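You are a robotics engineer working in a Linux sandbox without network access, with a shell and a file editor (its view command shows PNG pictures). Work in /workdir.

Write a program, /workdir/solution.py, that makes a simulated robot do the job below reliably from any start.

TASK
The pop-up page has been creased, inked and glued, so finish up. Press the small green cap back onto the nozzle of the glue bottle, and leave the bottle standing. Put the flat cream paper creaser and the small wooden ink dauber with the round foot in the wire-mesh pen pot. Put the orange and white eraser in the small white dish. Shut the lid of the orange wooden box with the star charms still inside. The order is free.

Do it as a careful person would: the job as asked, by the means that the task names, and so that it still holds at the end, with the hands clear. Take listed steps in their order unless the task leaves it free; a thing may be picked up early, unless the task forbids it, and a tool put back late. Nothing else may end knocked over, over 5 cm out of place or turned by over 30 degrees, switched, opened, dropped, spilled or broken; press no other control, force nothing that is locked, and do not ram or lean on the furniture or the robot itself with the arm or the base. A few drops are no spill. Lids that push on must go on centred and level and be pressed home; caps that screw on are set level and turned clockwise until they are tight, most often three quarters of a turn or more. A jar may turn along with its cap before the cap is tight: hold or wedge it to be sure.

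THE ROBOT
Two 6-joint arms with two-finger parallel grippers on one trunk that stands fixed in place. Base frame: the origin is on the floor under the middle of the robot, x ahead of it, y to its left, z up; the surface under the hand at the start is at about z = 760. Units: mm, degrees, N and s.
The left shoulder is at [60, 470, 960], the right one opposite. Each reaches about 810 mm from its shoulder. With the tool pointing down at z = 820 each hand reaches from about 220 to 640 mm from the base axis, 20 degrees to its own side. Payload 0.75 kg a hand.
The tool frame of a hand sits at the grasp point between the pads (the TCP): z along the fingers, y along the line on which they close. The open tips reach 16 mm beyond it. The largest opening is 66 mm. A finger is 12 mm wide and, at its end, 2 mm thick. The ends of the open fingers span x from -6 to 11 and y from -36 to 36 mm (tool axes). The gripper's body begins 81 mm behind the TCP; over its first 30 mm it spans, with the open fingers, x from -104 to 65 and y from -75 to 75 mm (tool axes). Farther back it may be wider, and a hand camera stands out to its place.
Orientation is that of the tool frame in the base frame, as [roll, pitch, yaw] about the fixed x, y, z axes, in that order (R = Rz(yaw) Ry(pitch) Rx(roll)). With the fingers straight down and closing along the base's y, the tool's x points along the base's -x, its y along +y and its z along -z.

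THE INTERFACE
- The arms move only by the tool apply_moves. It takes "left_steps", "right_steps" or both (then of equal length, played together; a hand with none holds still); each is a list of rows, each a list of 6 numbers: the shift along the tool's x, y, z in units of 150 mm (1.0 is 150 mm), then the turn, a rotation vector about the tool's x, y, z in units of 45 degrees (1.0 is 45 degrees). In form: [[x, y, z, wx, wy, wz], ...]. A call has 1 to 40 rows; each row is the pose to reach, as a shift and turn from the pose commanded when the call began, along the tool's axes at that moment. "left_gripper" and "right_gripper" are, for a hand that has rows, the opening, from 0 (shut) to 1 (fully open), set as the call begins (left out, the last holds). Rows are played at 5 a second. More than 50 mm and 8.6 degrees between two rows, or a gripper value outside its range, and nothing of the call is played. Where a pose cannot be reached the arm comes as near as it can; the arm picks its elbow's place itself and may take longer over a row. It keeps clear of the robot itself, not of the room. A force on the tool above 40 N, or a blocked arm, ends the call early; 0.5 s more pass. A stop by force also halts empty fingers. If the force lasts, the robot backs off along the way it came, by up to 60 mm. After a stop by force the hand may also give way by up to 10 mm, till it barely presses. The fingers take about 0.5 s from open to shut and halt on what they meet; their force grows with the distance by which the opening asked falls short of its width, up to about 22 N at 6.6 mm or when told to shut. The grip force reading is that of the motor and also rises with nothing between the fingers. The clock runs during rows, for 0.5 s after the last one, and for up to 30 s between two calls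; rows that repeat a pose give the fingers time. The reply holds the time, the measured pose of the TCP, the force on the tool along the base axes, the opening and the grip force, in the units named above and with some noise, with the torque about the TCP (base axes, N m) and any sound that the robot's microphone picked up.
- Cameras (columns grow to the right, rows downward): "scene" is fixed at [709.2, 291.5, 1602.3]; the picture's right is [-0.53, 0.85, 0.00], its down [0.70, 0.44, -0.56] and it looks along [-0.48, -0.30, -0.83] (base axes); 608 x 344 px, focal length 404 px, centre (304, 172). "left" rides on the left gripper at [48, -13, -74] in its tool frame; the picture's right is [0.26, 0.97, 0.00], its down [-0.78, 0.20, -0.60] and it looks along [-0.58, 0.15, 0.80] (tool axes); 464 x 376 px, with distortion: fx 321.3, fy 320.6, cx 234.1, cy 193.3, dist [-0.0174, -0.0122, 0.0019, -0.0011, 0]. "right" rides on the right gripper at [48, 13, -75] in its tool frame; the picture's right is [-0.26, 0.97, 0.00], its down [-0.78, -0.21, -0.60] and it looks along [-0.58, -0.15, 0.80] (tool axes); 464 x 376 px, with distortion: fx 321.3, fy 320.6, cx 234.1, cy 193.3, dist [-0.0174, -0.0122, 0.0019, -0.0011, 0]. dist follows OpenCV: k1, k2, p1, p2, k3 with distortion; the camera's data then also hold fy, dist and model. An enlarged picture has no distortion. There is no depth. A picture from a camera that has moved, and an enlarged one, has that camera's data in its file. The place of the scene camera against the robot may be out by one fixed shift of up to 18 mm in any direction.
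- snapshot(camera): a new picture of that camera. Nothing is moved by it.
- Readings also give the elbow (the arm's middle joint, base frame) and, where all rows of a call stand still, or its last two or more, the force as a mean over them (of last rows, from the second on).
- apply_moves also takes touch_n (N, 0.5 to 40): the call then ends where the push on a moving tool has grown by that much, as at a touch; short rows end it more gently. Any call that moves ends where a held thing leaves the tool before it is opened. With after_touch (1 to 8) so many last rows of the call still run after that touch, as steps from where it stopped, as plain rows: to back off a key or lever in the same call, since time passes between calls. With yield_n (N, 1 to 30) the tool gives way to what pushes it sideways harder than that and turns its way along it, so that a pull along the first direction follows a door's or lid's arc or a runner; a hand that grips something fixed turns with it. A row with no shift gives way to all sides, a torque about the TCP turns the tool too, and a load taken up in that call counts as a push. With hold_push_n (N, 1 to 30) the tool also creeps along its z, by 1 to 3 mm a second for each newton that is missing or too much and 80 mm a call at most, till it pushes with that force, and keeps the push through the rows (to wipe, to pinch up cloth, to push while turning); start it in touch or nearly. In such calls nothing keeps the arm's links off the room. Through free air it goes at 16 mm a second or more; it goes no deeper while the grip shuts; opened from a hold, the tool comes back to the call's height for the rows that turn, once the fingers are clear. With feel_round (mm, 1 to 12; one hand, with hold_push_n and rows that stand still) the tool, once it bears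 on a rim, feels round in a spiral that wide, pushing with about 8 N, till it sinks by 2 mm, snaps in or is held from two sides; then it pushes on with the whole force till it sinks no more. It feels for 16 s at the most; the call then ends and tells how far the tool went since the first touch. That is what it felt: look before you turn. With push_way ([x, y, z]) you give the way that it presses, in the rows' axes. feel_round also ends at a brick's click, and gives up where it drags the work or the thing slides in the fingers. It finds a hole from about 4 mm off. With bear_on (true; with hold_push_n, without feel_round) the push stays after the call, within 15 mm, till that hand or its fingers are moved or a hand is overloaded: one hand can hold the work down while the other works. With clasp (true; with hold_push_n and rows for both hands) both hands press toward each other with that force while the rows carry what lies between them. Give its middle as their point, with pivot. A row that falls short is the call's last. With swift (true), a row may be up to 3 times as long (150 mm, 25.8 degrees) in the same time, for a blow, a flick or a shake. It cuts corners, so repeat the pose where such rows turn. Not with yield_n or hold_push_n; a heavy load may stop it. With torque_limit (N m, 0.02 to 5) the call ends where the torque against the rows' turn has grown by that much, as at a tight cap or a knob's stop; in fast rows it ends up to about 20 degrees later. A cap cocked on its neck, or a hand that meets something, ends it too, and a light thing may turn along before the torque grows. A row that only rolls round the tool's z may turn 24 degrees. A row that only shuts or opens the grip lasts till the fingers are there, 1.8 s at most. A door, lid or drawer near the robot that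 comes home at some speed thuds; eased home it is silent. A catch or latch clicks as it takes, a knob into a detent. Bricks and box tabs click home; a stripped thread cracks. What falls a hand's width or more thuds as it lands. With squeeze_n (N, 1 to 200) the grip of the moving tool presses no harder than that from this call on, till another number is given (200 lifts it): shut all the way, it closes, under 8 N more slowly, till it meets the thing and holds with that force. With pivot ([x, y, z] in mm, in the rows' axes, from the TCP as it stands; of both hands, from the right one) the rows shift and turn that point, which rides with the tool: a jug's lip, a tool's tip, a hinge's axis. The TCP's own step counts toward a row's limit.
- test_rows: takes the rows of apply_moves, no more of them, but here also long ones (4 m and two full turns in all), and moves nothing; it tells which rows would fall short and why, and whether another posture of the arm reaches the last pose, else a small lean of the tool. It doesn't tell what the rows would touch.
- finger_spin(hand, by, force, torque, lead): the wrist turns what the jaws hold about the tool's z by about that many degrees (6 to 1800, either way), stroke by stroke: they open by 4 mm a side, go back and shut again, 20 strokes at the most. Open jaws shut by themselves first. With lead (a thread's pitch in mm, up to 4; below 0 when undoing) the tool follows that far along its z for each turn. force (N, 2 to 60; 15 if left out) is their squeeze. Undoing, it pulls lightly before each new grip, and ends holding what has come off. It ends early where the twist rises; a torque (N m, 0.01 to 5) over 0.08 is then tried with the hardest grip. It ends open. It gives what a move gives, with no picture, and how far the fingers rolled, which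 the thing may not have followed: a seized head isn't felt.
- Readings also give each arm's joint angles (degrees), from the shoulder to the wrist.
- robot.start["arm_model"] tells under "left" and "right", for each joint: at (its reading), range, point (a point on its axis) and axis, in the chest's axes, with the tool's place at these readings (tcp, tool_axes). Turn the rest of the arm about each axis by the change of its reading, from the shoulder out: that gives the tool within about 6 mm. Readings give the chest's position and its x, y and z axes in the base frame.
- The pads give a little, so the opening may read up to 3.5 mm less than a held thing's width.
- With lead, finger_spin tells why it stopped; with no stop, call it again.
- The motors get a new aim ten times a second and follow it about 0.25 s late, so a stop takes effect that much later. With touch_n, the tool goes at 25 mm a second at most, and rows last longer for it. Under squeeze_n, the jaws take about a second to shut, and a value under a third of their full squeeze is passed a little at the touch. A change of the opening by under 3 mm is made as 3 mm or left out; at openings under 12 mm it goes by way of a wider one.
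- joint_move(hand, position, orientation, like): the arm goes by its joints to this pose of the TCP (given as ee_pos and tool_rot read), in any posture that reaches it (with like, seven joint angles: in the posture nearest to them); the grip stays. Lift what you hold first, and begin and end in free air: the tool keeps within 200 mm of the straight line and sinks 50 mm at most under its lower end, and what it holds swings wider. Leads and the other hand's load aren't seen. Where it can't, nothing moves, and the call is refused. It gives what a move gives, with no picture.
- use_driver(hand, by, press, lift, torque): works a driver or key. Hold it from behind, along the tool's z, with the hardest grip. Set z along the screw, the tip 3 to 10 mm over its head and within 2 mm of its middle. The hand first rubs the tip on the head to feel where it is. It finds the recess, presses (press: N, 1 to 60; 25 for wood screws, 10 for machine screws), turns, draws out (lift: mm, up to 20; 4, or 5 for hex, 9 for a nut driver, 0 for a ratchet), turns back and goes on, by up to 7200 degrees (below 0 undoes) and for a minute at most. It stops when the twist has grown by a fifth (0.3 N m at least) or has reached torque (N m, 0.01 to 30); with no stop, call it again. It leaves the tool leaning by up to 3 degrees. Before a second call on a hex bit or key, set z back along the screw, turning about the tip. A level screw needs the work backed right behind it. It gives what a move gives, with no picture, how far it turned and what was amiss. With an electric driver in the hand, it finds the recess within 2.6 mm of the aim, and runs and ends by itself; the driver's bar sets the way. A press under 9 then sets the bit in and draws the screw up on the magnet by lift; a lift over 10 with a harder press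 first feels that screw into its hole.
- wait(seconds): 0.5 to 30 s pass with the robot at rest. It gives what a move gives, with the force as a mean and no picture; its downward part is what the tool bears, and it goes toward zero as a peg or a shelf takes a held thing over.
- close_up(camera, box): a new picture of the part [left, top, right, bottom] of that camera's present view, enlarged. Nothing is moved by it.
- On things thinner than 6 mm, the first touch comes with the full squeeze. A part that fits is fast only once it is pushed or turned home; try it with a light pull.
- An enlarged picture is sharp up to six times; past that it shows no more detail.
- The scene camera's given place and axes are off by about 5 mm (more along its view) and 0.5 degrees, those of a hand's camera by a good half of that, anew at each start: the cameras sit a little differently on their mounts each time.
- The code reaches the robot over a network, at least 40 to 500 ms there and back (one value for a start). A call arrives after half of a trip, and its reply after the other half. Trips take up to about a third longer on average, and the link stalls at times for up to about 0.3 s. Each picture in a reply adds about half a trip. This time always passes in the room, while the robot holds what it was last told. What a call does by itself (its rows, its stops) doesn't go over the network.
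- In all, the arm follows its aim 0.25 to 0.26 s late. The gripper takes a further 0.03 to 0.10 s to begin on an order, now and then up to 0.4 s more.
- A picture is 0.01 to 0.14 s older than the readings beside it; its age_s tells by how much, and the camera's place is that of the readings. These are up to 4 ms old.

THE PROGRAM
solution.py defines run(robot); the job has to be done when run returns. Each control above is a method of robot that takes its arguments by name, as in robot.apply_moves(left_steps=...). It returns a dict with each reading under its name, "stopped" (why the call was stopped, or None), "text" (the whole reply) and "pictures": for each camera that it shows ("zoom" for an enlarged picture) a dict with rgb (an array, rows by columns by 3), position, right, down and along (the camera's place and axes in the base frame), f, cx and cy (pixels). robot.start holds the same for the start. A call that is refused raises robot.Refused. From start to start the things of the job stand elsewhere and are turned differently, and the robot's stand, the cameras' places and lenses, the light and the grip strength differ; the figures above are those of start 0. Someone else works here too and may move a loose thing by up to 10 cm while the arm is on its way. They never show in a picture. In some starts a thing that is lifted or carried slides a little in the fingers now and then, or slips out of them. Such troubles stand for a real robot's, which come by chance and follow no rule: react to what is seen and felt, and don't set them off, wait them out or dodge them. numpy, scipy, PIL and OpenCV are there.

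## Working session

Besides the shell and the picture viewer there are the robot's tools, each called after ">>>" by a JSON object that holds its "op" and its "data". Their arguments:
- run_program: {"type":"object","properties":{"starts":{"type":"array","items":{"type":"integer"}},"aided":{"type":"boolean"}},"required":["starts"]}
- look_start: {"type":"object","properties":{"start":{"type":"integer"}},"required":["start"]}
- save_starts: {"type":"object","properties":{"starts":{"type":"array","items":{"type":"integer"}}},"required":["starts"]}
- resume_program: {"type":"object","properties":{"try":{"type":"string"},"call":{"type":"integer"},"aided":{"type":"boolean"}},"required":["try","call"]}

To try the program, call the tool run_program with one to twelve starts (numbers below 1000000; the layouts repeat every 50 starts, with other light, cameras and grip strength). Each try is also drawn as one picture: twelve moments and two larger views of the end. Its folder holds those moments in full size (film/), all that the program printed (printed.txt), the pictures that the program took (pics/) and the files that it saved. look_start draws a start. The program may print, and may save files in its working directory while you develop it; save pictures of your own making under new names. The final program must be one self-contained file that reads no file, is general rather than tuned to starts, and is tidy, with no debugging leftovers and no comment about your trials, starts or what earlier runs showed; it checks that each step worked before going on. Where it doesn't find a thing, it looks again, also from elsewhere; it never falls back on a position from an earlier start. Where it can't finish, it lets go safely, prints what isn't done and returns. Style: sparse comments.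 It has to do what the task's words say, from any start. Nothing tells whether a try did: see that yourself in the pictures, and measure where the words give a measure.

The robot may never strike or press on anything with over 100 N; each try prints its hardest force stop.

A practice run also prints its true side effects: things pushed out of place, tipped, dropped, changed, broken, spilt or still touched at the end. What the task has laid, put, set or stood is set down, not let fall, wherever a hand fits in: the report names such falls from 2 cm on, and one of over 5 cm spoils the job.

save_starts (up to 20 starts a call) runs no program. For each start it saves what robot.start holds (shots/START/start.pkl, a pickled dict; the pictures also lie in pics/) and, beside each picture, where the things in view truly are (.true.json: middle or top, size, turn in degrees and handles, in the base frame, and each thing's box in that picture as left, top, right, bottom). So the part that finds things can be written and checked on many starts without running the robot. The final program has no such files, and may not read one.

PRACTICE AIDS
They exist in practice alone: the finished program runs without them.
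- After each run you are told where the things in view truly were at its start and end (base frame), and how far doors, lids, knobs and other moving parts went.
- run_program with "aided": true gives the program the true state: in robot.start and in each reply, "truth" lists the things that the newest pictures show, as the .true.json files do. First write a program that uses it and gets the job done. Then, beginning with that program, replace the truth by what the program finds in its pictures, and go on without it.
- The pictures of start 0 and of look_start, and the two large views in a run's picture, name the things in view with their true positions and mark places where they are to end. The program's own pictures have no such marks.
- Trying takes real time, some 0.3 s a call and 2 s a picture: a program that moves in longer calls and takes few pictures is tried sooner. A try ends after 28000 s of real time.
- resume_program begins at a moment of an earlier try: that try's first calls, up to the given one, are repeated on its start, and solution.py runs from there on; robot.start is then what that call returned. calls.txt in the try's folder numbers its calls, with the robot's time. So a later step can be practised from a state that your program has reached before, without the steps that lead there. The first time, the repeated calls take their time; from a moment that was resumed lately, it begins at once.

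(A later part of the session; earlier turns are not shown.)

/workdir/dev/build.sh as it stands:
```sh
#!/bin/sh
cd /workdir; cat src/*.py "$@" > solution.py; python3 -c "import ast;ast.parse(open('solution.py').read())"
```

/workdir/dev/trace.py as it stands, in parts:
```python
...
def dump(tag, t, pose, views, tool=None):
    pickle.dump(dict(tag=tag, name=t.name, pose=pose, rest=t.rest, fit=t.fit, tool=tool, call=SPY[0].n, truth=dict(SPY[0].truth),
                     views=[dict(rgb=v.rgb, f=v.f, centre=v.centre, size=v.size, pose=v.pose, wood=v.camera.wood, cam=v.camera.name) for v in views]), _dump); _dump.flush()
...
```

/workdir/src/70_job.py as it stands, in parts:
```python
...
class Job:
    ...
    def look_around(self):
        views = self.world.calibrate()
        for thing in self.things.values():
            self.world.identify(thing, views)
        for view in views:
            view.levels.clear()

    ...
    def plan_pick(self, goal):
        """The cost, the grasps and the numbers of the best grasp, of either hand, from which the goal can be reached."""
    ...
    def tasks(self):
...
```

View /workdir/dev/m.png

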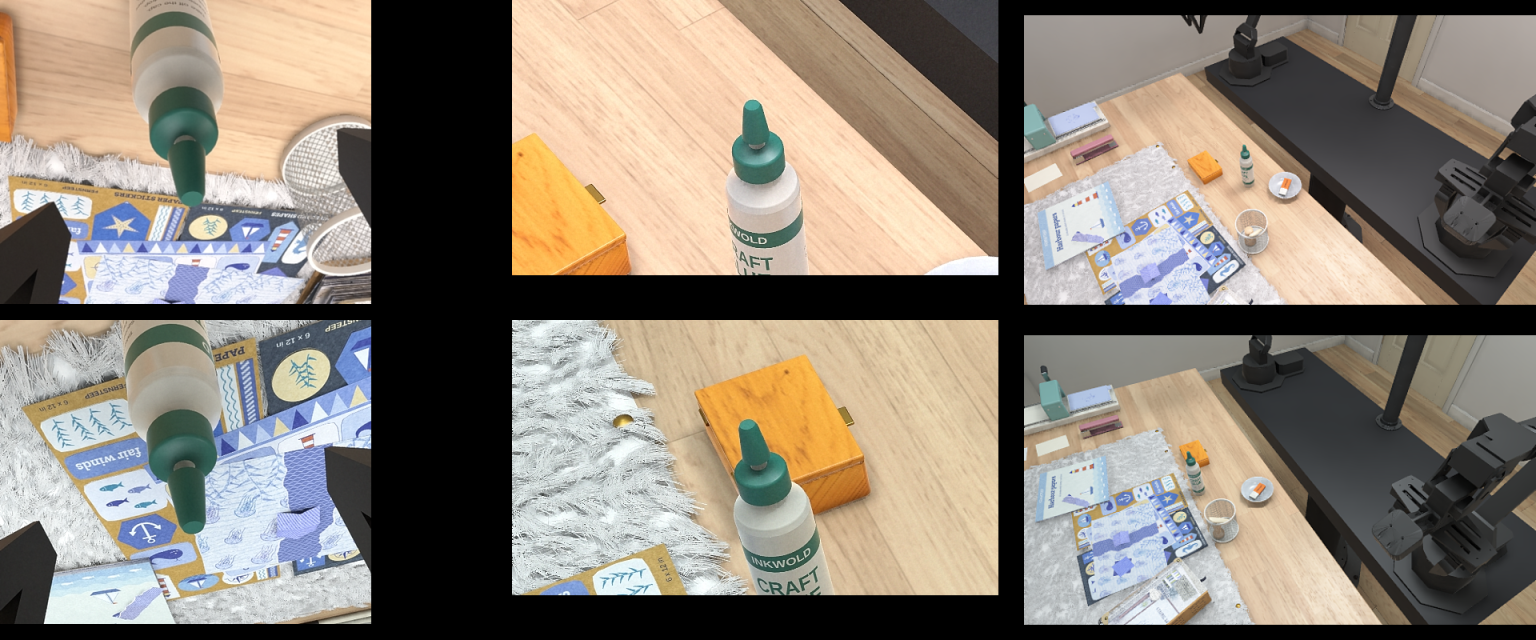

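```bash
cd /workdir; md5sum solution.py
```

```text
c363358159ad94d08e3d51ac34fc68f5  solution.py
```

>>> {"op": "run_program", "data": {"starts": [40,41,42,43,44]}}

```text
start 40: the program ran to its end; ended at 446 s after 260 calls; force stops 0; side effects: none; picture: runs/032_start40/film.png
truly, at the start (base frame, mm): eraser middle [280.0, -198.0, 766.0], turned 115.0 degrees; trinket dish middle [329.0, -35.0, 773.0], turned -23.0 degrees; glue bottle middle [429.0, -154.0, 845.0], turned 97.0 degrees; ink dauber middle [411.0, 135.0, 795.0], turned 38.0 degrees; pen pot middle [455.0, 30.0, 809.0], turned -90.0 degrees; trinket box lid middle [480.0, -280.0, 821.0], turned to 110.0 degrees (shut 0.0, open 110.0); bone folder middle [272.0, 136.0, 763.0], turned 120.0 degrees; glue cap middle [450.0, -80.0, 771.0], turned -90.0 degrees; star charm middle [422.0, -252.0, 765.0], turned -81.0 degrees; wooden trinket box middle [430.0, -280.0, 774.0], turned -90.0 degrees; sailing boat chipboard shape middle [548.0, -17.0, 775.0], turned -90.0 degrees; seahorse chipboard shape middle [560.0, 49.0, 775.0], turned -90.0 degrees; star charm middle [439.0, -281.0, 765.0], turned -61.0 degrees; lighthouse chipboard shape middle [562.0, 20.0, 775.0], turned -90.0 degrees; star charm middle [423.0, -310.0, 765.0], turned -41.0 degrees; kelp chipboard shape middle [550.0, -60.0, 775.0], turned -90.0 degrees
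truly, at the end (base frame, mm): eraser middle [329.0, -35.0, 771.0], turned 118.0 degrees; trinket dish middle [329.0, -35.0, 773.0], turned -23.0 degrees; glue bottle middle [429.0, -154.0, 845.0], turned 97.0 degrees; ink dauber middle [474.0, 23.0, 800.0], turned -169.0 degrees; pen pot middle [454.0, 31.0, 809.0], turned -90.0 degrees; trinket box lid middle [429.0, -280.0, 791.0], turned to -0.0 degrees (shut 0.0, open 110.0); bone folder middle [462.0, 31.0, 826.0], turned 2.0 degrees; glue cap middle [429.0, -154.0, 922.0], turned 27.0 degrees; wooden trinket box middle [429.0, -280.0, 774.0], turned -90.0 degrees
truly, parts that move: trinket box lid turns from 0 (shut) to 110 (open) degrees: 110 at the start, -0 to 110 on the way, -0 at the end; journal cover turns from 0 (shut) to 190 (open) degrees: -0 at the start, -0 to -0 on the way, -0 at the end; first journal insert turns from 0 (shut) to 180 (open) degrees: -0 at the start, -0 to -0 on the way, -0 at the end; second journal insert turns from 0 (shut) to 175 (open) degrees: -0 at the start, -0 to -0 on the way, -0 at the end; third journal insert turns from 0 (shut) to 160 (open) degrees: -0 at the start, -0 to -0 on the way, -0 at the end
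All done.

start 41: the program ran to its end; ended at 549 s after 270 calls; force stops 0; side effects: none; picture: runs/032_start41/film.png
truly, at the start (base frame, mm): eraser middle [325.0, -180.0, 766.0], turned -166.0 degrees; trinket dish middle [384.0, 7.0, 773.0], turned 59.0 degrees; glue bottle middle [483.0, -130.0, 845.0], turned 31.0 degrees; ink dauber middle [495.0, 201.0, 795.0], turned 127.0 degrees; pen pot middle [505.0, 80.0, 809.0], turned -90.0 degrees; trinket box lid middle [530.0, -230.0, 821.0], turned to 110.0 degrees (shut 0.0, open 110.0); bone folder middle [371.0, 133.0, 763.0], turned -176.0 degrees; glue cap middle [500.0, -30.0, 771.0], turned -90.0 degrees; sailing boat chipboard shape middle [598.0, 33.0, 775.0], turned -90.0 degrees; seahorse chipboard shape middle [610.0, 99.0, 775.0], turned -90.0 degrees; lighthouse chipboard shape middle [612.0, 70.0, 775.0], turned -90.0 degrees; kelp chipboard shape middle [600.0, -11.0, 775.0], turned -90.0 degrees; star charm middle [472.0, -202.0, 765.0], turned -81.0 degrees; wooden trinket box middle [480.0, -230.0, 774.0], turned -90.0 degrees; star charm middle [473.0, -260.0, 765.0], turned -41.0 degrees; star charm middle [489.0, -231.0, 765.0], turned -61.0 degrees
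truly, at the end (base frame, mm): eraser middle [384.0, 7.0, 771.0], turned 55.0 degrees; trinket dish middle [384.0, 7.0, 773.0], turned 59.0 degrees; glue bottle middle [483.0, -130.0, 845.0], turned 31.0 degrees; ink dauber middle [525.0, 76.0, 800.0], turned 41.0 degrees; pen pot middle [504.0, 81.0, 809.0], turned -89.0 degrees; trinket box lid middle [478.0, -231.0, 791.0], turned to -0.0 degrees (shut 0.0, open 110.0); bone folder middle [512.0, 80.0, 826.0], turned -1.0 degrees
truly, parts that move: trinket box lid turns from 0 (shut) to 110 (open) degrees: 110 at the start, -0 to 110 on the way, -0 at the end; journal cover turns from 0 (shut) to 190 (open) degrees: -0 at the start, -0 to -0 on the way, -0 at the end; first journal insert turns from 0 (shut) to 180 (open) degrees: -0 at the start, -0 to -0 on the way, -0 at the end; second journal insert turns from 0 (shut) to 175 (open) degrees: -0 at the start, -0 to -0 on the way, -0 at the end; third journal insert turns from 0 (shut) to 160 (open) degrees: -0 at the start, -0 to -0 on the way, -0 at the end; stapler arm turns from 0 (shut) to 7 (open) degrees: -0 at the start, -0 to -0 on the way, -0 at the end
All done.

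start 42: the program ran to its end; ended at 2196 s after 1012 calls; force stops 0; side effects: none; picture: runs/032_start42/film.png
truly, at the start (base frame, mm): eraser middle [351.0, -106.0, 766.0], turned -61.0 degrees; trinket dish middle [364.0, 56.0, 773.0], turned 114.0 degrees; glue bottle middle [502.0, -86.0, 845.0], turned 38.0 degrees; ink dauber middle [506.0, 315.0, 795.0], turned 171.0 degrees; pen pot middle [502.0, 152.0, 809.0], turned -89.0 degrees; trinket box lid middle [530.0, -180.0, 821.0], turned to 110.0 degrees (shut 0.0, open 110.0); bone folder middle [358.0, 315.0, 763.0], turned 138.0 degrees; star charm middle [472.0, -152.0, 765.0], turned -81.0 degrees; wooden trinket box middle [480.0, -180.0, 774.0], turned -90.0 degrees; star charm middle [473.0, -210.0, 765.0], turned -41.0 degrees; star charm middle [489.0, -181.0, 765.0], turned -61.0 degrees; glue cap middle [500.0, 20.0, 771.0], turned -90.0 degrees; kelp sticker middle [593.0, -104.0, 774.0], its own corners [[579.0, -75.0, 774.0], [579.0, -132.0, 774.0], [607.0, -132.0, 774.0], [607.0, -75.0, 774.0]], 100% lying open; sailing boat chipboard shape middle [598.0, 83.0, 775.0], turned -90.0 degrees; seahorse chipboard shape middle [610.0, 149.0, 775.0], turned -90.0 degrees; lighthouse chipboard shape middle [612.0, 120.0, 775.0], turned -90.0 degrees
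truly, at the end (base frame, mm): eraser middle [364.0, 56.0, 771.0], turned 29.0 degrees; trinket dish middle [364.0, 56.0, 773.0], turned 114.0 degrees; glue bottle middle [502.0, -86.0, 845.0], turned 38.0 degrees; ink dauber middle [506.0, 315.0, 795.0], turned 171.0 degrees; pen pot middle [502.0, 152.0, 809.0], turned -89.0 degrees; trinket box lid middle [480.0, -179.0, 791.0], turned to -0.0 degrees (shut 0.0, open 110.0); bone folder middle [507.0, 151.0, 828.0], turned -2.0 degrees
truly, parts that move: trinket box lid turns from 0 (shut) to 110 (open) degrees: 110 at the start, -0 to 110 on the way, -0 at the end; journal cover turns from 0 (shut) to 190 (open) degrees: -0 at the start, -0 to -0 on the way, -0 at the end; first journal insert turns from 0 (shut) to 180 (open) degrees: -0 at the start, -0 to -0 on the way, -0 at the end; second journal insert turns from 0 (shut) to 175 (open) degrees: -0 at the start, -0 to -0 on the way, -0 at the end; third journal insert turns from 0 (shut) to 160 (open) degrees: -0 at the start, -0 to -0 on the way, -0 at the end
Setback: there is no free way to the cap.
Setback: there is no free way to the cap.
Setback: there is no free way to the cap.
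Setback: there is no free way to the cap.
Setback: there is no free way to the cap.
Setback: there is no free way to the cap.
Setback: there is no free way to the cap.
Setback: there is no free way to the cap.
Setback: there is no free way to the dauber.
Setback: there is no free way to the dauber.
Setback: there is no free way to the dauber.
Setback: there is no free way to the dauber.
Setback: there is no free way to the dauber.
Setback: there is no free way to the dauber.
Setback: there is no free way to the dauber.
Setback: there is no free way to the dauber.
Setback: there is no free way to the cap.
Setback: there is no free way to the cap.
Setback: there is no free way to the cap.
Setback: there is no free way to the cap.
Setback: there is no free way to the cap.
Setback: there is no free way to the cap.
Setback: there is no free way to the cap.
Setback: there is no free way to the cap.
Setback: there is no free way to the dauber.
Setback: there is no free way to the dauber.
Setback: there is no free way to the dauber.
Setback: there is no free way to the dauber.
Setback: there is no free way to the dauber.
Setback: there is no free way to the dauber.
Setback: there is no free way to the dauber.
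Setback: there is no free way to the dauber.
Not done: press the cap onto the bottle; put the dauber in the pen pot.

start 43: the program ran to its end; ended at 519 s after 274 calls; force stops 0; side effects: none; picture: runs/032_start43/film.png
truly, at the start (base frame, mm): eraser middle [472.0, -148.0, 766.0], turned -90.0 degrees; trinket dish middle [342.0, -104.0, 773.0], turned -162.0 degrees; glue bottle middle [358.0, -226.0, 845.0], turned 80.0 degrees; ink dauber middle [454.0, 182.0, 795.0], turned -90.0 degrees; pen pot middle [438.0, 82.0, 809.0], turned 123.0 degrees; trinket box lid middle [480.0, -280.0, 821.0], turned to 110.0 degrees (shut 0.0, open 110.0); bone folder middle [317.0, 191.0, 763.0], turned -123.0 degrees; glue cap middle [450.0, -80.0, 771.0], turned -90.0 degrees; sailing boat chipboard shape middle [548.0, -17.0, 775.0], turned -90.0 degrees; seahorse chipboard shape middle [560.0, 49.0, 775.0], turned -90.0 degrees; lighthouse chipboard shape middle [562.0, 20.0, 775.0], turned -90.0 degrees; kelp chipboard shape middle [550.0, -61.0, 775.0], turned -90.0 degrees; star charm middle [422.0, -252.0, 765.0], turned -81.0 degrees; wooden trinket box middle [430.0, -280.0, 774.0], turned -90.0 degrees; star charm middle [438.0, -281.0, 765.0], turned -61.0 degrees; star charm middle [423.0, -310.0, 765.0], turned -41.0 degrees
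truly, at the end (base frame, mm): eraser middle [342.0, -104.0, 771.0], turned 18.0 degrees; trinket dish middle [342.0, -104.0, 773.0], turned -162.0 degrees; glue bottle middle [358.0, -226.0, 845.0], turned 80.0 degrees; ink dauber middle [446.0, 97.0, 799.0], turned -32.0 degrees; pen pot middle [438.0, 84.0, 809.0], turned 124.0 degrees; trinket box lid middle [429.0, -280.0, 791.0], turned to -0.0 degrees (shut 0.0, open 110.0); bone folder middle [445.0, 82.0, 827.0], turned 23.0 degrees; glue cap middle [358.0, -226.0, 922.0], turned -143.0 degrees; wooden trinket box middle [429.0, -280.0, 774.0], turned -90.0 degrees
truly, parts that move: trinket box lid turns from 0 (shut) to 110 (open) degrees: 110 at the start, -0 to 110 on the way, -0 at the end; journal cover turns from 0 (shut) to 190 (open) degrees: -0 at the start, -0 to -0 on the way, -0 at the end; first journal insert turns from 0 (shut) to 180 (open) degrees: -0 at the start, -0 to -0 on the way, -0 at the end; second journal insert turns from 0 (shut) to 175 (open) degrees: -0 at the start, -0 to -0 on the way, -0 at the end; third journal insert turns from 0 (shut) to 160 (open) degrees: -0 at the start, -0 to -0 on the way, -0 at the end
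All done.

start 44: the program ran to its end; ended at 441 s after 283 calls; force stops 0; side effects: none; picture: runs/032_start44/film.png
truly, at the start (base frame, mm): eraser middle [337.0, -156.0, 766.0], turned -12.0 degrees; trinket dish middle [321.0, 55.0, 773.0], turned 3.0 degrees; glue bottle middle [420.0, -91.0, 845.0], turned 159.0 degrees; ink dauber middle [472.0, 188.0, 795.0], turned 85.0 degrees; pen pot middle [476.0, 99.0, 809.0], turned -115.0 degrees; trinket box lid middle [530.0, -180.0, 821.0], turned to 110.0 degrees (shut 0.0, open 110.0); bone folder middle [353.0, 223.0, 763.0], turned -142.0 degrees; glue cap middle [500.0, 20.0, 771.0], turned -90.0 degrees; star charm middle [472.0, -152.0, 765.0], turned -81.0 degrees; wooden trinket box middle [480.0, -180.0, 774.0], turned -90.0 degrees; star charm middle [473.0, -210.0, 765.0], turned -41.0 degrees; star charm middle [489.0, -181.0, 765.0], turned -61.0 degrees; sailing boat chipboard shape middle [598.0, 83.0, 775.0], turned -90.0 degrees; kelp chipboard shape middle [600.0, 40.0, 775.0], turned -90.0 degrees; lighthouse chipboard shape middle [612.0, 120.0, 775.0], turned -90.0 degrees; seahorse chipboard shape middle [610.0, 149.0, 775.0], turned -90.0 degrees
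truly, at the end (base frame, mm): eraser middle [321.0, 55.0, 771.0], turned 67.0 degrees; trinket dish middle [321.0, 55.0, 773.0], turned 3.0 degrees; glue bottle middle [420.0, -91.0, 845.0], turned 159.0 degrees; ink dauber middle [498.0, 97.0, 800.0], turned 8.0 degrees; pen pot middle [476.0, 100.0, 809.0], turned -115.0 degrees; trinket box lid middle [480.0, -180.0, 791.0], turned to -0.0 degrees (shut 0.0, open 110.0); bone folder middle [482.0, 94.0, 826.0], turned -24.0 degrees
truly, parts that move: trinket box lid turns from 0 (shut) to 110 (open) degrees: 110 at the start, -0 to 110 on the way, -0 at the end; journal cover turns from 0 (shut) to 190 (open) degrees: -0 at the start, -0 to -0 on the way, -0 at the end; first journal insert turns from 0 (shut) to 180 (open) degrees: -0 at the start, -0 to -0 on the way, -0 at the end; second journal insert turns from 0 (shut) to 175 (open) degrees: -0 at the start, -0 to -0 on the way, -0 at the end; third journal insert turns from 0 (shut) to 160 (open) degrees: -0 at the start, -0 to -0 on the way, -0 at the end; stapler arm turns from 0 (shut) to 7 (open) degrees: -0 at the start, -0 to -0 on the way, -0 at the end
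All done.
```

```bash
cd /workdir; cat src/60_planning.py
```

```text
# ---------------------------------------------------------------- planning

SAFE_HEIGHT = TABLE + 195
WRIST_REACH = 578.0
FINGERTIPS = np.array([3.5, 0.0, 16.0])
AWKWARD, IMPOSSIBLE = 25.0, 100.0
STANDOFF = 4


def hand_spheres(arm, opening):
    """Rows of x, y, z and radius that fill the gripper."""
    z = np.array([15.2, 12, 8, 3, -3, -10, -18, -27, -37, -48, -60, -70])
    knots = [-16, 0, 20, 40, 60]
    inner, outer = (16 - z) * 0.096, np.interp(-z, knots, [1.5, 7.5, 16, 24, 27.5])
    back, front = np.interp(-z, knots, [-1.5, -6, -14, -21, -27]), np.interp(-z, knots, [8.5, 11, 15, 19, 29])
    radius = (outer - inner) / 2
    fingers = [np.c_[x, side * (opening / 2 + inner + radius), z, radius]
               for side in (-1, 1) for x in (back + radius, (back + front) / 2, front - radius)]
    body = [grid([-5, 5], np.linspace(-62, 62, 7), [-92], [18]), grid([-92, -70, -45], [-7, 7], [-121], [23]),
            grid([30, 42, 54], [-13 * arm.sign], [-87], [16]), grid([0], [0], [-115, -140, -170, -200], [37])]
    return np.vstack(fingers + [np.transpose(spheres) for spheres in body])


def thing_spheres(thing):
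    points = np.vstack([solid.surface() for solid in thing.solids])
    return np.c_[points, np.zeros(len(points))]


def lowest(poses, spheres):
    return (carry(poses, spheres[:, :3])[..., 2] - spheres[:, 3]).min(-1)


def set_on(poses, spheres, height):
    return shift(z=height - lowest(poses, spheres)) @ poses


def moved(poses, offsets):
    return shift(*np.moveaxis(offsets, -1, 0)) @ poses


def tilt_of(poses):
    return angle_between(poses[..., :3, 2], -UP)


def lifted(arm, poses, bottom):
    """Poses raised until their bottom is above everything on the table, and drawn in as far as the reach needs."""
    poses = shift(z=np.maximum(SAFE_HEIGHT - bottom, 0)) @ poses
    wrist = place(poses) - arm.lengths[2] * poses[..., :3, 2] - arm.shoulder
    level = wrist * [1, 1, 0]
    too_far = norm(level) - np.sqrt(np.maximum(WRIST_REACH ** 2 - wrist[..., 2] ** 2, 0))
    return moved(poses, -unit(level) * np.maximum(too_far, 0)[..., None])


def way_out(arm, contact, step, bottom):
    """Rows of poses from each contact, along its step to the standoff, and on to a safe height."""
    standoff = moved(contact, step)
    onward = place(lifted(arm, standoff, bottom + step[..., 2])) - place(standoff)
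    return np.stack([moved(contact, step * share) for share in (0, 0.2, 0.45, 0.7)]
                    + [moved(standoff, onward * share) for share in (0, 0.25, 0.5, 1)], -3)


def gap_to(thing, centres, radii):
    """For each row of spheres, the smallest distance to the thing, up to 25 mm."""
    extent, gaps = carry(thing.pose, thing_spheres(thing)[:, :3]), np.full(centres.shape[:2], 25.0)
    near = np.ones(gaps.shape, bool)
    for k in range(3):
        near &= (centres[..., k] + radii > extent[:, k].min() - 20) & (centres[..., k] - radii < extent[:, k].max() + 20)
    local = carry(inverse(thing.pose), centres[near])
    gaps[near] = np.min([solid.distance(local) for solid in thing.solids], 0) - np.broadcast_to(radii, near.shape)[near]
    return gaps.min(1)


def excess(value, unit_excess):
    return (np.maximum(value, 0) / unit_excess) ** 2


def shortfall(value, wanted, needed):
    return 10 * excess(wanted - value, wanted - needed) + IMPOSSIBLE * (value < needed)


def risk(arm, ways, opening, obstacles, load=None):
    """The cost of passing near obstacles and joint limits on each way, a row of poses.

    The load is a thing, its pose in the hand for each way, and how deep it may seem to touch.
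    """
    joints = arm.solve(ways)
    leeway = arm.leeway(joints).min(1) - np.maximum(np.abs(np.diff(joints, axis=1)).max((1, 2)) - 45, 0)
    fit = leeway >= 0
    cost = shortfall(leeway, 9, 0) + excess(48 - joints[:, 0, 2], 9) + 10 * IMPOSSIBLE * ~fit
    if fit.any():
        hand, frames = hand_spheres(arm, opening), arm.frames(joints[fit])
        elbow, wrist = place(frames[2])[..., None, :], place(frames[4])[..., None, :]
        centres = [carry(ways[fit], hand[:, :3]), wrist + (elbow - wrist) * np.linspace(0.15, 1, 6)[:, None]]
        radii = [hand[:, 3], np.full(6, 40)]
        cost[fit] += shortfall(lowest(ways[fit], hand[hand[:, 2] < -30]).min(1) - TABLE, 15, 3)
        if load:
            points = thing_spheres(load[0])
            centres.append(carry(ways[fit] @ np.broadcast_to(load[1], ways[:, 0].shape)[fit][:, None], points[:, :3]))
            radii.append(points[:, 3] - load[2])
        centres = np.concatenate(centres, 2).reshape(fit.sum(), -1, 3).astype(np.float32)
        radii = np.tile(np.concatenate(radii), ways.shape[1]).astype(np.float32)
        for thing in obstacles:
            cost[fit] += shortfall(gap_to(thing, centres, radii), 14, 1.5)
    return cost


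def blindness(arm, tools, points, scene):
    """The cost of seeing each point from straight above, past the gripper, or from one side only."""
    own, other = place(tools @ arm.camera.mount) - points, unit(place(scene.present_frame().pose) - points)
    body = hand_spheres(arm, 20)
    body = body[body[:, 2] < -15]
    offsets = carry(tools, body[:, :3]) - points[:, None]
    gap = (norm(np.cross(offsets, other[:, None])) - body[:, 3] + 99 * (np.sum(offsets * other[:, None], -1) < 0)).min(1)
    return excess(38 - angle_between(own, UP), 8) + np.minimum(excess(10 - gap, 5), 8) + excess(45 - angle_between(own, other), 12)


def optimise(cost, low, high, random=np.random.default_rng(0)):
    """The lowest cost found between the bounds, and its row of numbers."""
    tried, spans = random.uniform(low, high, (2500, len(low))), np.subtract(high, low)
    costs = np.concatenate([cost(part) for part in np.split(tried, 10)])
    for spread in 0.25 * 0.75 ** np.arange(10):
        parents = tried[random.choice(np.argsort(costs)[:40], 250)]
        changes = random.normal(0, spread * spans, parents.shape) * (random.random(parents.shape) < 0.5)
        children = np.clip(parents + changes, low, high)
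        tried, costs = np.vstack([tried, children]), np.r_[costs, cost(children)]
    return costs.min(), tried[costs.argmin()]


def cheapest(plans):
    return min(plans, key=lambda plan: plan[0])


class Grasps:
    """Pinches across a thing, by heading, tilt, sideways lean and place along the thing."""

    LOW, HIGH = [-180, -60, -1, 0], [180, 60, 1, 1]

    def __init__(self, arm, thing, world, play):
        self.arm, self.thing, self.world, self.opening = arm, thing, world, thing.width + play
        self.lying = abs(unit(thing.pose[:3, :3] @ np.subtract(*thing.grips))[2]) < 0.7
        self.lean = 32 if self.lying and thing.is_round else 8

    def poses(self, numbers):
        """The poses, and how far they had to be raised to keep the fingers off the ground."""
        heading, tilt, lean, along = numbers.T
        start, end = carry(self.thing.pose, self.thing.grips)
        if self.lying:
            heading = np.degrees(np.arctan2(end[1] - start[1], end[0] - start[0])) + 180 * (heading > 0)
        tool = aim(heading) @ turn('x', self.lean * lean) @ turn('y', -tilt) @ shift(*[0, 0, 3] - FINGERTIPS)
        tool = moved(tool, start + along[:, None] * (end - start))
        ground = lowest(self.thing.pose, thing_spheres(self.thing)) + 0.5
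        raised = np.maximum(ground - lowest(tool, hand_spheres(self.arm, self.opening)), 0)
        return shift(z=raised) @ tool, raised

    def ways(self, numbers):
        poses = self.poses(numbers)[0]
        return way_out(self.arm, poses, -55 * poses[..., :3, 2], lowest(poses, hand_spheres(self.arm, self.opening)))

    def cost(self, numbers):
        ways = self.ways(numbers)
        load = self.thing, inverse(ways[:, 0]) @ self.thing.pose, 7
        return (risk(self.arm, ways, self.opening, self.world.obstacles(self.thing), load) + (numbers[:, 1] / 25) ** 2
                + 10 * numbers[:, 2] ** 2 + excess(self.poses(numbers)[1] - 2, 0.7) + excess(self.thing.width + 20 - self.opening, 4))


class Poke:
    """The lowest edge of the shut fingertips bears on the top of a thing, by heading and tilt."""

    LOW, HIGH = [-180, -40], [180, 40]
    DEPTH = 20.0

    def __init__(self, arm, thing, height, world):
        self.arm, self.thing, self.height, self.world = arm, thing, height, world

    @staticmethod
    def edge(tilt):
        return FINGERTIPS + np.multiply.outer(np.clip(tilt / 2, -5, 5), [1, 0, 0])

    def ways(self, numbers):
        heading, tilt = numbers.T
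        top = place(self.thing.pose) + self.height * UP
        poses = shift(*top) @ aim(heading, tilt) @ shift(*-self.edge(tilt).T)
        return way_out(self.arm, poses, np.tile(self.DEPTH * UP, (len(poses), 1)), top[2])

    def cost(self, numbers):
        return risk(self.arm, self.ways(numbers)[:, STANDOFF - 1:], 0, self.world.obstacles()) + (numbers[:, 1] / 15) ** 2


class LidStroke:
    """The shut fingertips sweep the lid from behind, by heading, tilt and place along the lid's edge."""

    LOW, HIGH = [-180, -45, -30], [180, 45, 30]

    def __init__(self, arm, box, world):
        self.arm, self.box, self.world = arm, box, world

    def arcs(self, numbers):
        """Rows of poses from the shut lid to behind the open one."""
        heading, tilt, along = numbers.T
        angles = np.linspace(0, self.box.angle + 10, 10)
        tips = carry(self.box.pose @ shift(y=along), place(Box.HINGE @ turn('y', angles) @ shift(-57, 0, 6.5 + 0.1 * angles)))
        return moved((aim(heading, tilt) @ shift(*-FINGERTIPS))[:, None], tips + UP * np.maximum(angles - 90, 0)[:, None] / 4)

    def ways(self, numbers):
        poses = self.arcs(numbers)[:, -1]
        return way_out(self.arm, poses, -55 * poses[..., :3, 2], lowest(poses, hand_spheres(self.arm, 0)))

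    def cost(self, numbers):
        return (risk(self.arm, self.arcs(numbers), 0, self.world.obstacles(self.box))
                + risk(self.arm, self.ways(numbers), 0, self.world.obstacles()) + (numbers[:, 1] / 10) ** 2 + (numbers[:, 2] / 12) ** 2)
```

View /workdir/runs/032_start42/film.png

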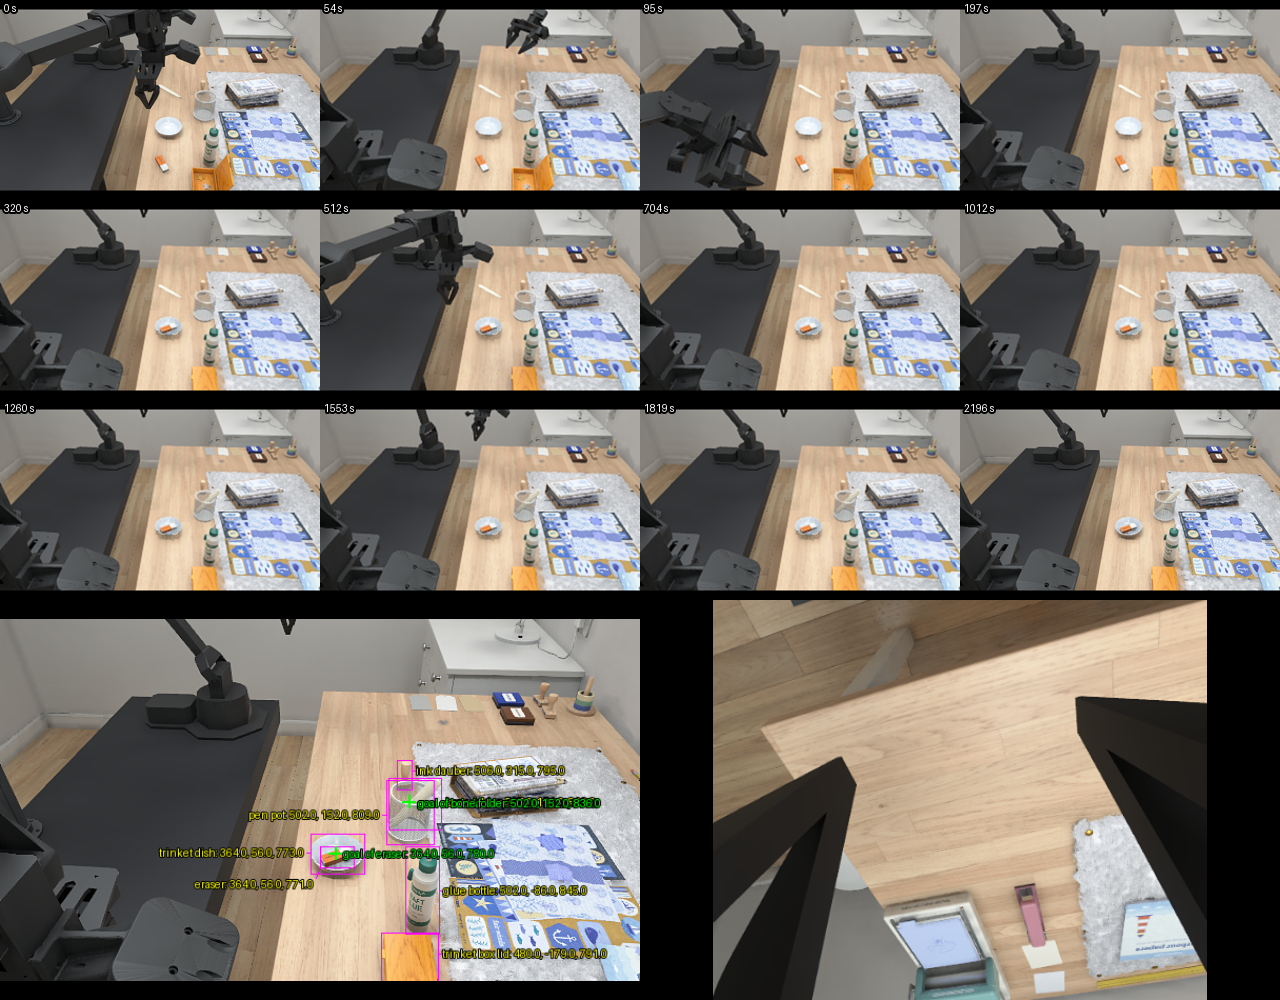

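```bash
cd /workdir && cat src/62_goals.py
```

```text
# ---------------------------------------------------------------- where things go

class Goal:
    """Places for a thing. A subclass gives the bounds of its numbers, and the thing's poses with their costs."""

    DEPTH, RELEASE, CARE = 40.0, 12.0, 0.2
    VIEW = 15, 140, 0  # height, span and slant of the look that checks the result

    def __init__(self, thing, target, world):
        self.thing, self.target, self.world, self.done = thing, target, world, False

    def direction(self, poses):
        return np.broadcast_to(UP, place(poses).shape)

    def obstacles(self):
        return self.world.obstacles(self.thing)

    def ways(self, arm, numbers, in_hand):
        poses = self.poses(numbers)[0]
        tools = poses @ inverse(in_hand)
        bottom = np.minimum(lowest(tools, hand_spheres(arm, self.thing.width)), lowest(poses, thing_spheres(self.thing)))
        return way_out(arm, tools, self.DEPTH * self.direction(poses), bottom)

    def cost(self, arm, numbers, in_hand):
        ways = self.ways(arm, numbers, in_hand)
        standoff = ways[:, STANDOFF]
        return (risk(arm, ways, self.thing.width + self.RELEASE, self.obstacles(), (self.thing, in_hand, 2))
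                + self.CARE * blindness(arm, standoff, place(standoff @ in_hand), self.world.scene)
                + self.poses(numbers)[1] + (tilt_of(standoff) / 30) ** 2)

    def insert(self, arm, way):
        arm.arrive(way[STANDOFF], 2, 5)
        arm.along(way[STANDOFF - 1:0:-1], 10)
        arm.arrive(way[1], 2, 4)
        target = self.target
        if target and self.world.is_gone(target, self.world.pictures(arm, target.middle, target.size + 250)):
            raise Trouble(f'the {target.name} has been moved')
        arm.along(way[:1], 5)

    def coloured_area(self, colour, radius, heights, views):
        """The most square millimetres of the colour that one view shows in one level over the target."""
        x, y = grid(*[np.arange(-radius, radius, 2)] * 2)
        disc = np.c_[x, y, 0 * x][np.hypot(x, y) < radius] + place(self.target.pose)
        return 4 * max(has_colour(colour, disc + UP * height, [view], 0.7).sum() for height in heights for view in views)


class InDish(Goal):
    LOW, HIGH = [-180, -25], [180, 25]
    FLOOR = 5.0

    def poses(self, numbers):
        yaw, pitch = numbers.T
        poses = shift(*place(self.target.pose)) @ turn('z', yaw) @ turn('y', pitch) @ self.thing.rest
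        return set_on(poses, thing_spheres(self.thing), self.target.pose[2, 3] + self.FLOOR + 1.5), (pitch / 6) ** 2

    def reached(self, views):
        self.thing.pose = shift(z=self.FLOOR) @ self.target.pose
        return self.coloured_area('orange', 44, [10, 16, 22], views) > 200


class StandingInPot(Goal):
    LOW, HIGH = [-180, -10, -20, -20, 1], [180, 10, 20, 20, 12]
    DEPTH, RELEASE, FLOOR = 112.0, 5.0, 4.0
    VIEW = 50, 160, 0

    def poses(self, numbers):
        yaw, lean, x, y, drop = numbers.T
        poses = shift(x, y) @ shift(*place(self.target.pose)) @ turn('z', yaw) @ turn('y', lean)
        poses = set_on(poses, thing_spheres(self.thing), self.target.pose[2, 3] + self.FLOOR + drop)
        return poses, (lean / 3) ** 2 + (drop / 4) ** 2

    def reached(self, views):
        floor = place(self.target.pose) + self.FLOOR * UP
        standing = search(self.thing, np.eye(4), views[:1], spots_between(floor - 24, floor + 25, floor[2]))
        self.thing.pose = best([(shift(*floor), SEEN), standing])[0]
        return self.coloured_area('wooden', 32, [self.FLOOR], views[:1]) > 300


class LeaningInPot(Goal):
    LOW, HIGH = [-180, -25, -32, -32], [180, 25, 32, 32]
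    DEPTH, FLOOR = 120.0, 4.0
    VIEW = 70, 160, 0

    def direction(self, poses):
        return poses[..., :3, 0]

    def poses(self, numbers):
        yaw, lean, x, y = numbers.T
        poses = shift(x, y) @ shift(*place(self.target.pose)) @ turn('z', yaw) @ turn('y', lean - 90) @ shift(75, 0, -3)
        return set_on(poses, thing_spheres(self.thing), self.target.pose[2, 3] + self.FLOOR + 3), 0.0

    def reached(self, views):
        """Seen from above, a thing that leans in the pot hides a stretch of the grey rim."""
        heading, radius = grid(np.arange(0, 360, 2), np.arange(37, 43, 0.7))
        rim = place(self.target.pose @ turn('z', heading) @ shift(radius, 0, 98))
        tints = sample(features(views[0], 0)[0], views[0].project(rim)[None], -5)
        warmth = tints[0, :, :2].sum(1).reshape(180, -1).min(1)
        self.thing.pose = self.target.pose @ turn('z', 2.0 * warmth.argmax()) @ shift(-35, 0, self.FLOOR) @ turn('y', -54) @ shift(75)
        return np.sum(warmth > np.median(warmth) + 0.055) > 2


class OnNozzle(Goal):
    LOW, HIGH = [-180], [180]
    DEPTH, CARE, SEAT = 32.0, 1.0, 152.0
    VIEW = 150, 110, 45

    def poses(self, numbers):
        return shift(*place(self.target.pose) + self.SEAT * UP) @ turn('z', numbers[:, 0]), 0.0

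    def obstacles(self):
        return self.world.obstacles(self.thing, self.target)

    def insert(self, arm, way):
        arm.press_home(way[0], place(arm.in_hand), self.DEPTH, 14)

    def reached(self, views):
        self.thing.pose, fit = refine(self.thing.parts, self.poses(np.zeros((1, 1)))[0][0], views)
        return fit > 2 * SEEN


class Aside(Goal):
    """A free spot between the arms, from which the thing can be taken anew."""

    LOW, HIGH = [-180, 0, -330], [180, 1, 330]

    def __init__(self, thing, world):
        super().__init__(thing, None, world)

    def poses(self, numbers):
        yaw, x, y = numbers.T
        x = np.interp(x, [0, 1], self.world.bare + [self.thing.size / 2 + 20, -30])
        return shift(x, y, TABLE + 1) @ turn('z', yaw) @ self.thing.rests[0], ((x - 330) / 60) ** 2 + (y / 70) ** 2
```

```bash
cd /workdir && grep -n "def bare_wood" -A14 src/*.py; grep -n "def from_above" -A16 src/*.py; grep -n "def wood_tint" -A14 src/*.py; grep -n "MAP_CORNER\b.*=\|MAP_SHAPE.*=" src/*.py; grep -h "calibrated" runs/02[1-9]_start*/trace.txt | cut -c1-28 | sort | uniq -c
cat > dev/look.py <<'E'


# dev only: survey, dump and stop
def _run(robot):
    job = Job(robot); W = job.world; kept = []
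    cal = W.calibrate
    W.calibrate = lambda: kept.extend(cal()) or kept
    job.look_around()
    pickle.dump(dict(bare=W.bare, poses={n: (t.pose, t.fit) for n, t in W.things.items()}, lid=W.things['box'].angle, truth=dict(SPY[0].truth), name='cap',
                     views=[dict(rgb=v.rgb, f=v.f, centre=v.centre, size=v.size, pose=v.pose, wood=v.camera.wood, cam=v.camera.name) for v in kept]), open('look.pkl', 'wb'))
    for task in list(job.tasks().values())[1:]:
        if task[1].thing.pose is not None and task[1].target.pose is not None: job.plan_pick(task[1])
E
dev/build.sh dev/trace.py dev/look.py
```

```text
src/40_calibration.py:25:def bare_wood(image, valid):
src/40_calibration.py-26-    colour = tint(blur(image, 1.2))
src/40_calibration.py-27-    wood = valid & np.all((colour > [0.03, 0.03, 4.1]) & (colour < [0.45, 0.55, 6]), -1)
src/40_calibration.py-28-    if wood.any():
src/40_calibration.py-29-        wood &= np.all(np.abs(colour - np.median(colour[wood], 0)) < [0.08, 0.1, 0.3], -1)
src/40_calibration.py-30-    return cv2.erode(wood.astype(np.float32), np.ones((5, 5)))
src/40_calibration.py-31-
src/40_calibration.py-32-
src/40_calibration.py-33-def wood_tint(views):
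src/40_calibration.py-34-    images = [from_above(view) for view in views]
src/40_calibration.py-35-    return np.median(tint(np.vstack([image[bare_wood(image, valid) > 0] for image, valid in images])), 0)
src/40_calibration.py-36-
src/40_calibration.py-37-
src/40_calibration.py-38-def wood_grain(view):
src/40_calibration.py-39-    """The bare wood's grain from above, without its long streaks, and where there is bare wood."""
src/40_calibration.py:7:def from_above(view, height=TABLE):
src/40_calibration.py-8-    """The picture laid on a level plane, a millimetre to a pixel, and where that is sharp enough."""
src/40_calibration.py-9-    x, y = np.meshgrid(*(start + np.arange(n, dtype=np.float32) for start, n in zip(MAP_CORNER, MAP_SHAPE)), indexing='ij')
src/40_calibration.py-10-    points = np.dstack([x, y, np.full_like(x, height)])
src/40_calibration.py-11-    pixels, coarseness = view.project(points).astype(np.float32), norm(points - place(view.pose)) / view.f
src/40_calibration.py-12-    valid = view.contains(pixels) & (coarseness < 2)
src/40_calibration.py-13-    image = view.rgb.astype(np.float32)
src/40_calibration.py-14-    if valid.any() and np.median(coarseness[valid]) < 1:
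src/40_calibration.py-15-        image = blur(image, 0.5 / np.median(coarseness[valid]))
src/40_calibration.py-16-    return cv2.remap(image, pixels[..., 0], pixels[..., 1], cv2.INTER_LINEAR), valid
src/40_calibration.py-17-
src/40_calibration.py-18-
src/40_calibration.py-19-def tint(image):
src/40_calibration.py-20-    """Log red over green, log green over blue, log brightness."""
src/40_calibration.py-21-    red, green, blue = np.moveaxis(np.log(image + np.float32(4)), -1, 0)
src/40_calibration.py-22-    return np.stack([red - green, green - blue, (red + green + blue) / 3], -1)
src/40_calibration.py-23-
src/40_calibration.py:33:def wood_tint(views):
src/40_calibration.py-34-    images = [from_above(view) for view in views]
src/40_calibration.py-35-    return np.median(tint(np.vstack([image[bare_wood(image, valid) > 0] for image, valid in images])), 0)
src/40_calibration.py-36-
src/40_calibration.py-37-
src/40_calibration.py-38-def wood_grain(view):
src/40_calibration.py-39-    """The bare wood's grain from above, without its long streaks, and where there is bare wood."""
src/40_calibration.py-40-    image, valid = from_above(view)
src/40_calibration.py-41-    wood = bare_wood(image, valid)
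src/40_calibration.py-42-    grain = masked_blur(np.log(image.mean(2) + 10), wood, 0.9)
src/40_calibration.py-43-    grain -= masked_blur(grain, wood, 4)
src/40_calibration.py-44-    grain -= 0.7 * cv2.blur(grain * wood, (25, 1)) / (cv2.blur(wood, (25, 1)) + 1e-6)
src/40_calibration.py-45-    grain /= np.sqrt(masked_blur(grain ** 2, wood, 8) + 4e-6)
src/40_calibration.py-46-    return np.clip(grain, -2.5, 2.5) * wood, wood
src/40_calibration.py-47-
src/40_calibration.py:3:MAP_CORNER, MAP_SHAPE = np.array([200, -620]), (420, 1240)
src/40_calibration.py:9:    x, y = np.meshgrid(*(start + np.arange(n, dtype=np.float32) for start, n in zip(MAP_CORNER, MAP_SHAPE)), indexing='ij')
      1 calibrated; bare [226 481] c
      1 calibrated; bare [227 483] c
      1 calibrated; bare [229 483] c
      1 calibrated; bare [229 485] c
      1 calibrated; bare [229 486] c
      1 calibrated; bare [229 487] c
      1 calibrated; bare [230 486] c
      1 calibrated; bare [230 487] c
      1 calibrated; bare [231 487] c
      1 calibrated; bare [232 486] c
      2 calibrated; bare [232 487] c
      1 calibrated; bare [232 488] c
      1 calibrated; bare [232 489] c
      1 calibrated; bare [232 490] c
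      1 calibrated; bare [232 500] c
      1 calibrated; bare [233 487] c
      3 calibrated; bare [233 488] c
      3 calibrated; bare [233 489] c
      2 calibrated; bare [233 490] c
      1 calibrated; bare [233 491] c
      1 calibrated; bare [234 488] c
      1 calibrated; bare [234 491] c
      1 calibrated; bare [234 492] c
      1 calibrated; bare [235 491] c
      1 calibrated; bare [235 496] c
      1 calibrated; bare [236 493] c
      1 calibrated; bare [236 494] c
      2 calibrated; bare [236 495] c
      2 calibrated; bare [237 491] c
      1 calibrated; bare [237 492] c
      1 calibrated; bare [237 495] c
      1 calibrated; bare [238 492] c
      2 calibrated; bare [238 494] c
      1 calibrated; bare [238 495] c
      1 calibrated; bare [238 496] c
      1 calibrated; bare [238 498] c
      1 calibrated; bare [239 494] c
      1 calibrated; bare [239 495] c
      1 calibrated; bare [239 496] c
      2 calibrated; bare [240 495] c
      1 calibrated; bare [241 495] c
      1 calibrated; bare [260 544] c
      1 calibrated; bare [282 537] c
      1 calibrated; bare [282 538] c
      1 calibrated; bare [285 541] c
      1 calibrated; bare [285 542] c
      1 calibrated; bare [285 546] c
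      1 calibrated; bare [286 542] c
      1 calibrated; bare [287 544] c
      2 calibrated; bare [288 545] c
      1 calibrated; bare [288 546] c
      1 calibrated; bare [290 544] c
      2 calibrated; bare [290 545] c
      1 calibrated; bare [290 547] c
```

>>> {"op": "run_program", "data": {"starts": [42], "aided": true}}

```text
start 42: the program ran to its end; ended at 130 s after 75 calls; force stops 0; side effects: none; picture: runs/033_start42/film.png
truly, at the start (base frame, mm): eraser middle [351.0, -106.0, 766.0], turned -61.0 degrees; trinket dish middle [364.0, 56.0, 773.0], turned 114.0 degrees; glue bottle middle [502.0, -86.0, 845.0], turned 38.0 degrees; ink dauber middle [506.0, 315.0, 795.0], turned 171.0 degrees; pen pot middle [502.0, 152.0, 809.0], turned -89.0 degrees; trinket box lid middle [530.0, -180.0, 821.0], turned to 110.0 degrees (shut 0.0, open 110.0); bone folder middle [358.0, 315.0, 763.0], turned 138.0 degrees; star charm middle [472.0, -152.0, 765.0], turned -81.0 degrees; wooden trinket box middle [480.0, -180.0, 774.0], turned -90.0 degrees; star charm middle [473.0, -210.0, 765.0], turned -41.0 degrees; star charm middle [489.0, -181.0, 765.0], turned -61.0 degrees; glue cap middle [500.0, 20.0, 771.0], turned -90.0 degrees; kelp sticker middle [593.0, -104.0, 774.0], its own corners [[579.0, -75.0, 774.0], [579.0, -132.0, 774.0], [607.0, -132.0, 774.0], [607.0, -75.0, 774.0]], 100% lying open; sailing boat chipboard shape middle [598.0, 83.0, 775.0], turned -90.0 degrees; seahorse chipboard shape middle [610.0, 149.0, 775.0], turned -90.0 degrees; lighthouse chipboard shape middle [612.0, 120.0, 775.0], turned -90.0 degrees
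truly, at the end (base frame, mm): eraser middle [351.0, -106.0, 766.0], turned -61.0 degrees; trinket dish middle [364.0, 56.0, 773.0], turned 114.0 degrees; glue bottle middle [502.0, -86.0, 845.0], turned 38.0 degrees; ink dauber middle [506.0, 315.0, 795.0], turned 171.0 degrees; pen pot middle [502.0, 152.0, 809.0], turned -89.0 degrees; trinket box lid middle [530.0, -180.0, 821.0], turned to 110.0 degrees (shut 0.0, open 110.0); bone folder middle [358.0, 315.0, 763.0], turned 138.0 degrees
truly, parts that move: trinket box lid turns from 0 (shut) to 110 (open) degrees: 110 at the start, 110 to 110 on the way, 110 at the end; journal cover turns from 0 (shut) to 190 (open) degrees: -0 at the start, -0 to -0 on the way, -0 at the end; first journal insert turns from 0 (shut) to 180 (open) degrees: -0 at the start, -0 to -0 on the way, -0 at the end; second journal insert turns from 0 (shut) to 175 (open) degrees: -0 at the start, -0 to -0 on the way, -0 at the end; third journal insert turns from 0 (shut) to 160 (open) degrees: -0 at the start, -0 to -0 on the way, -0 at the end
```

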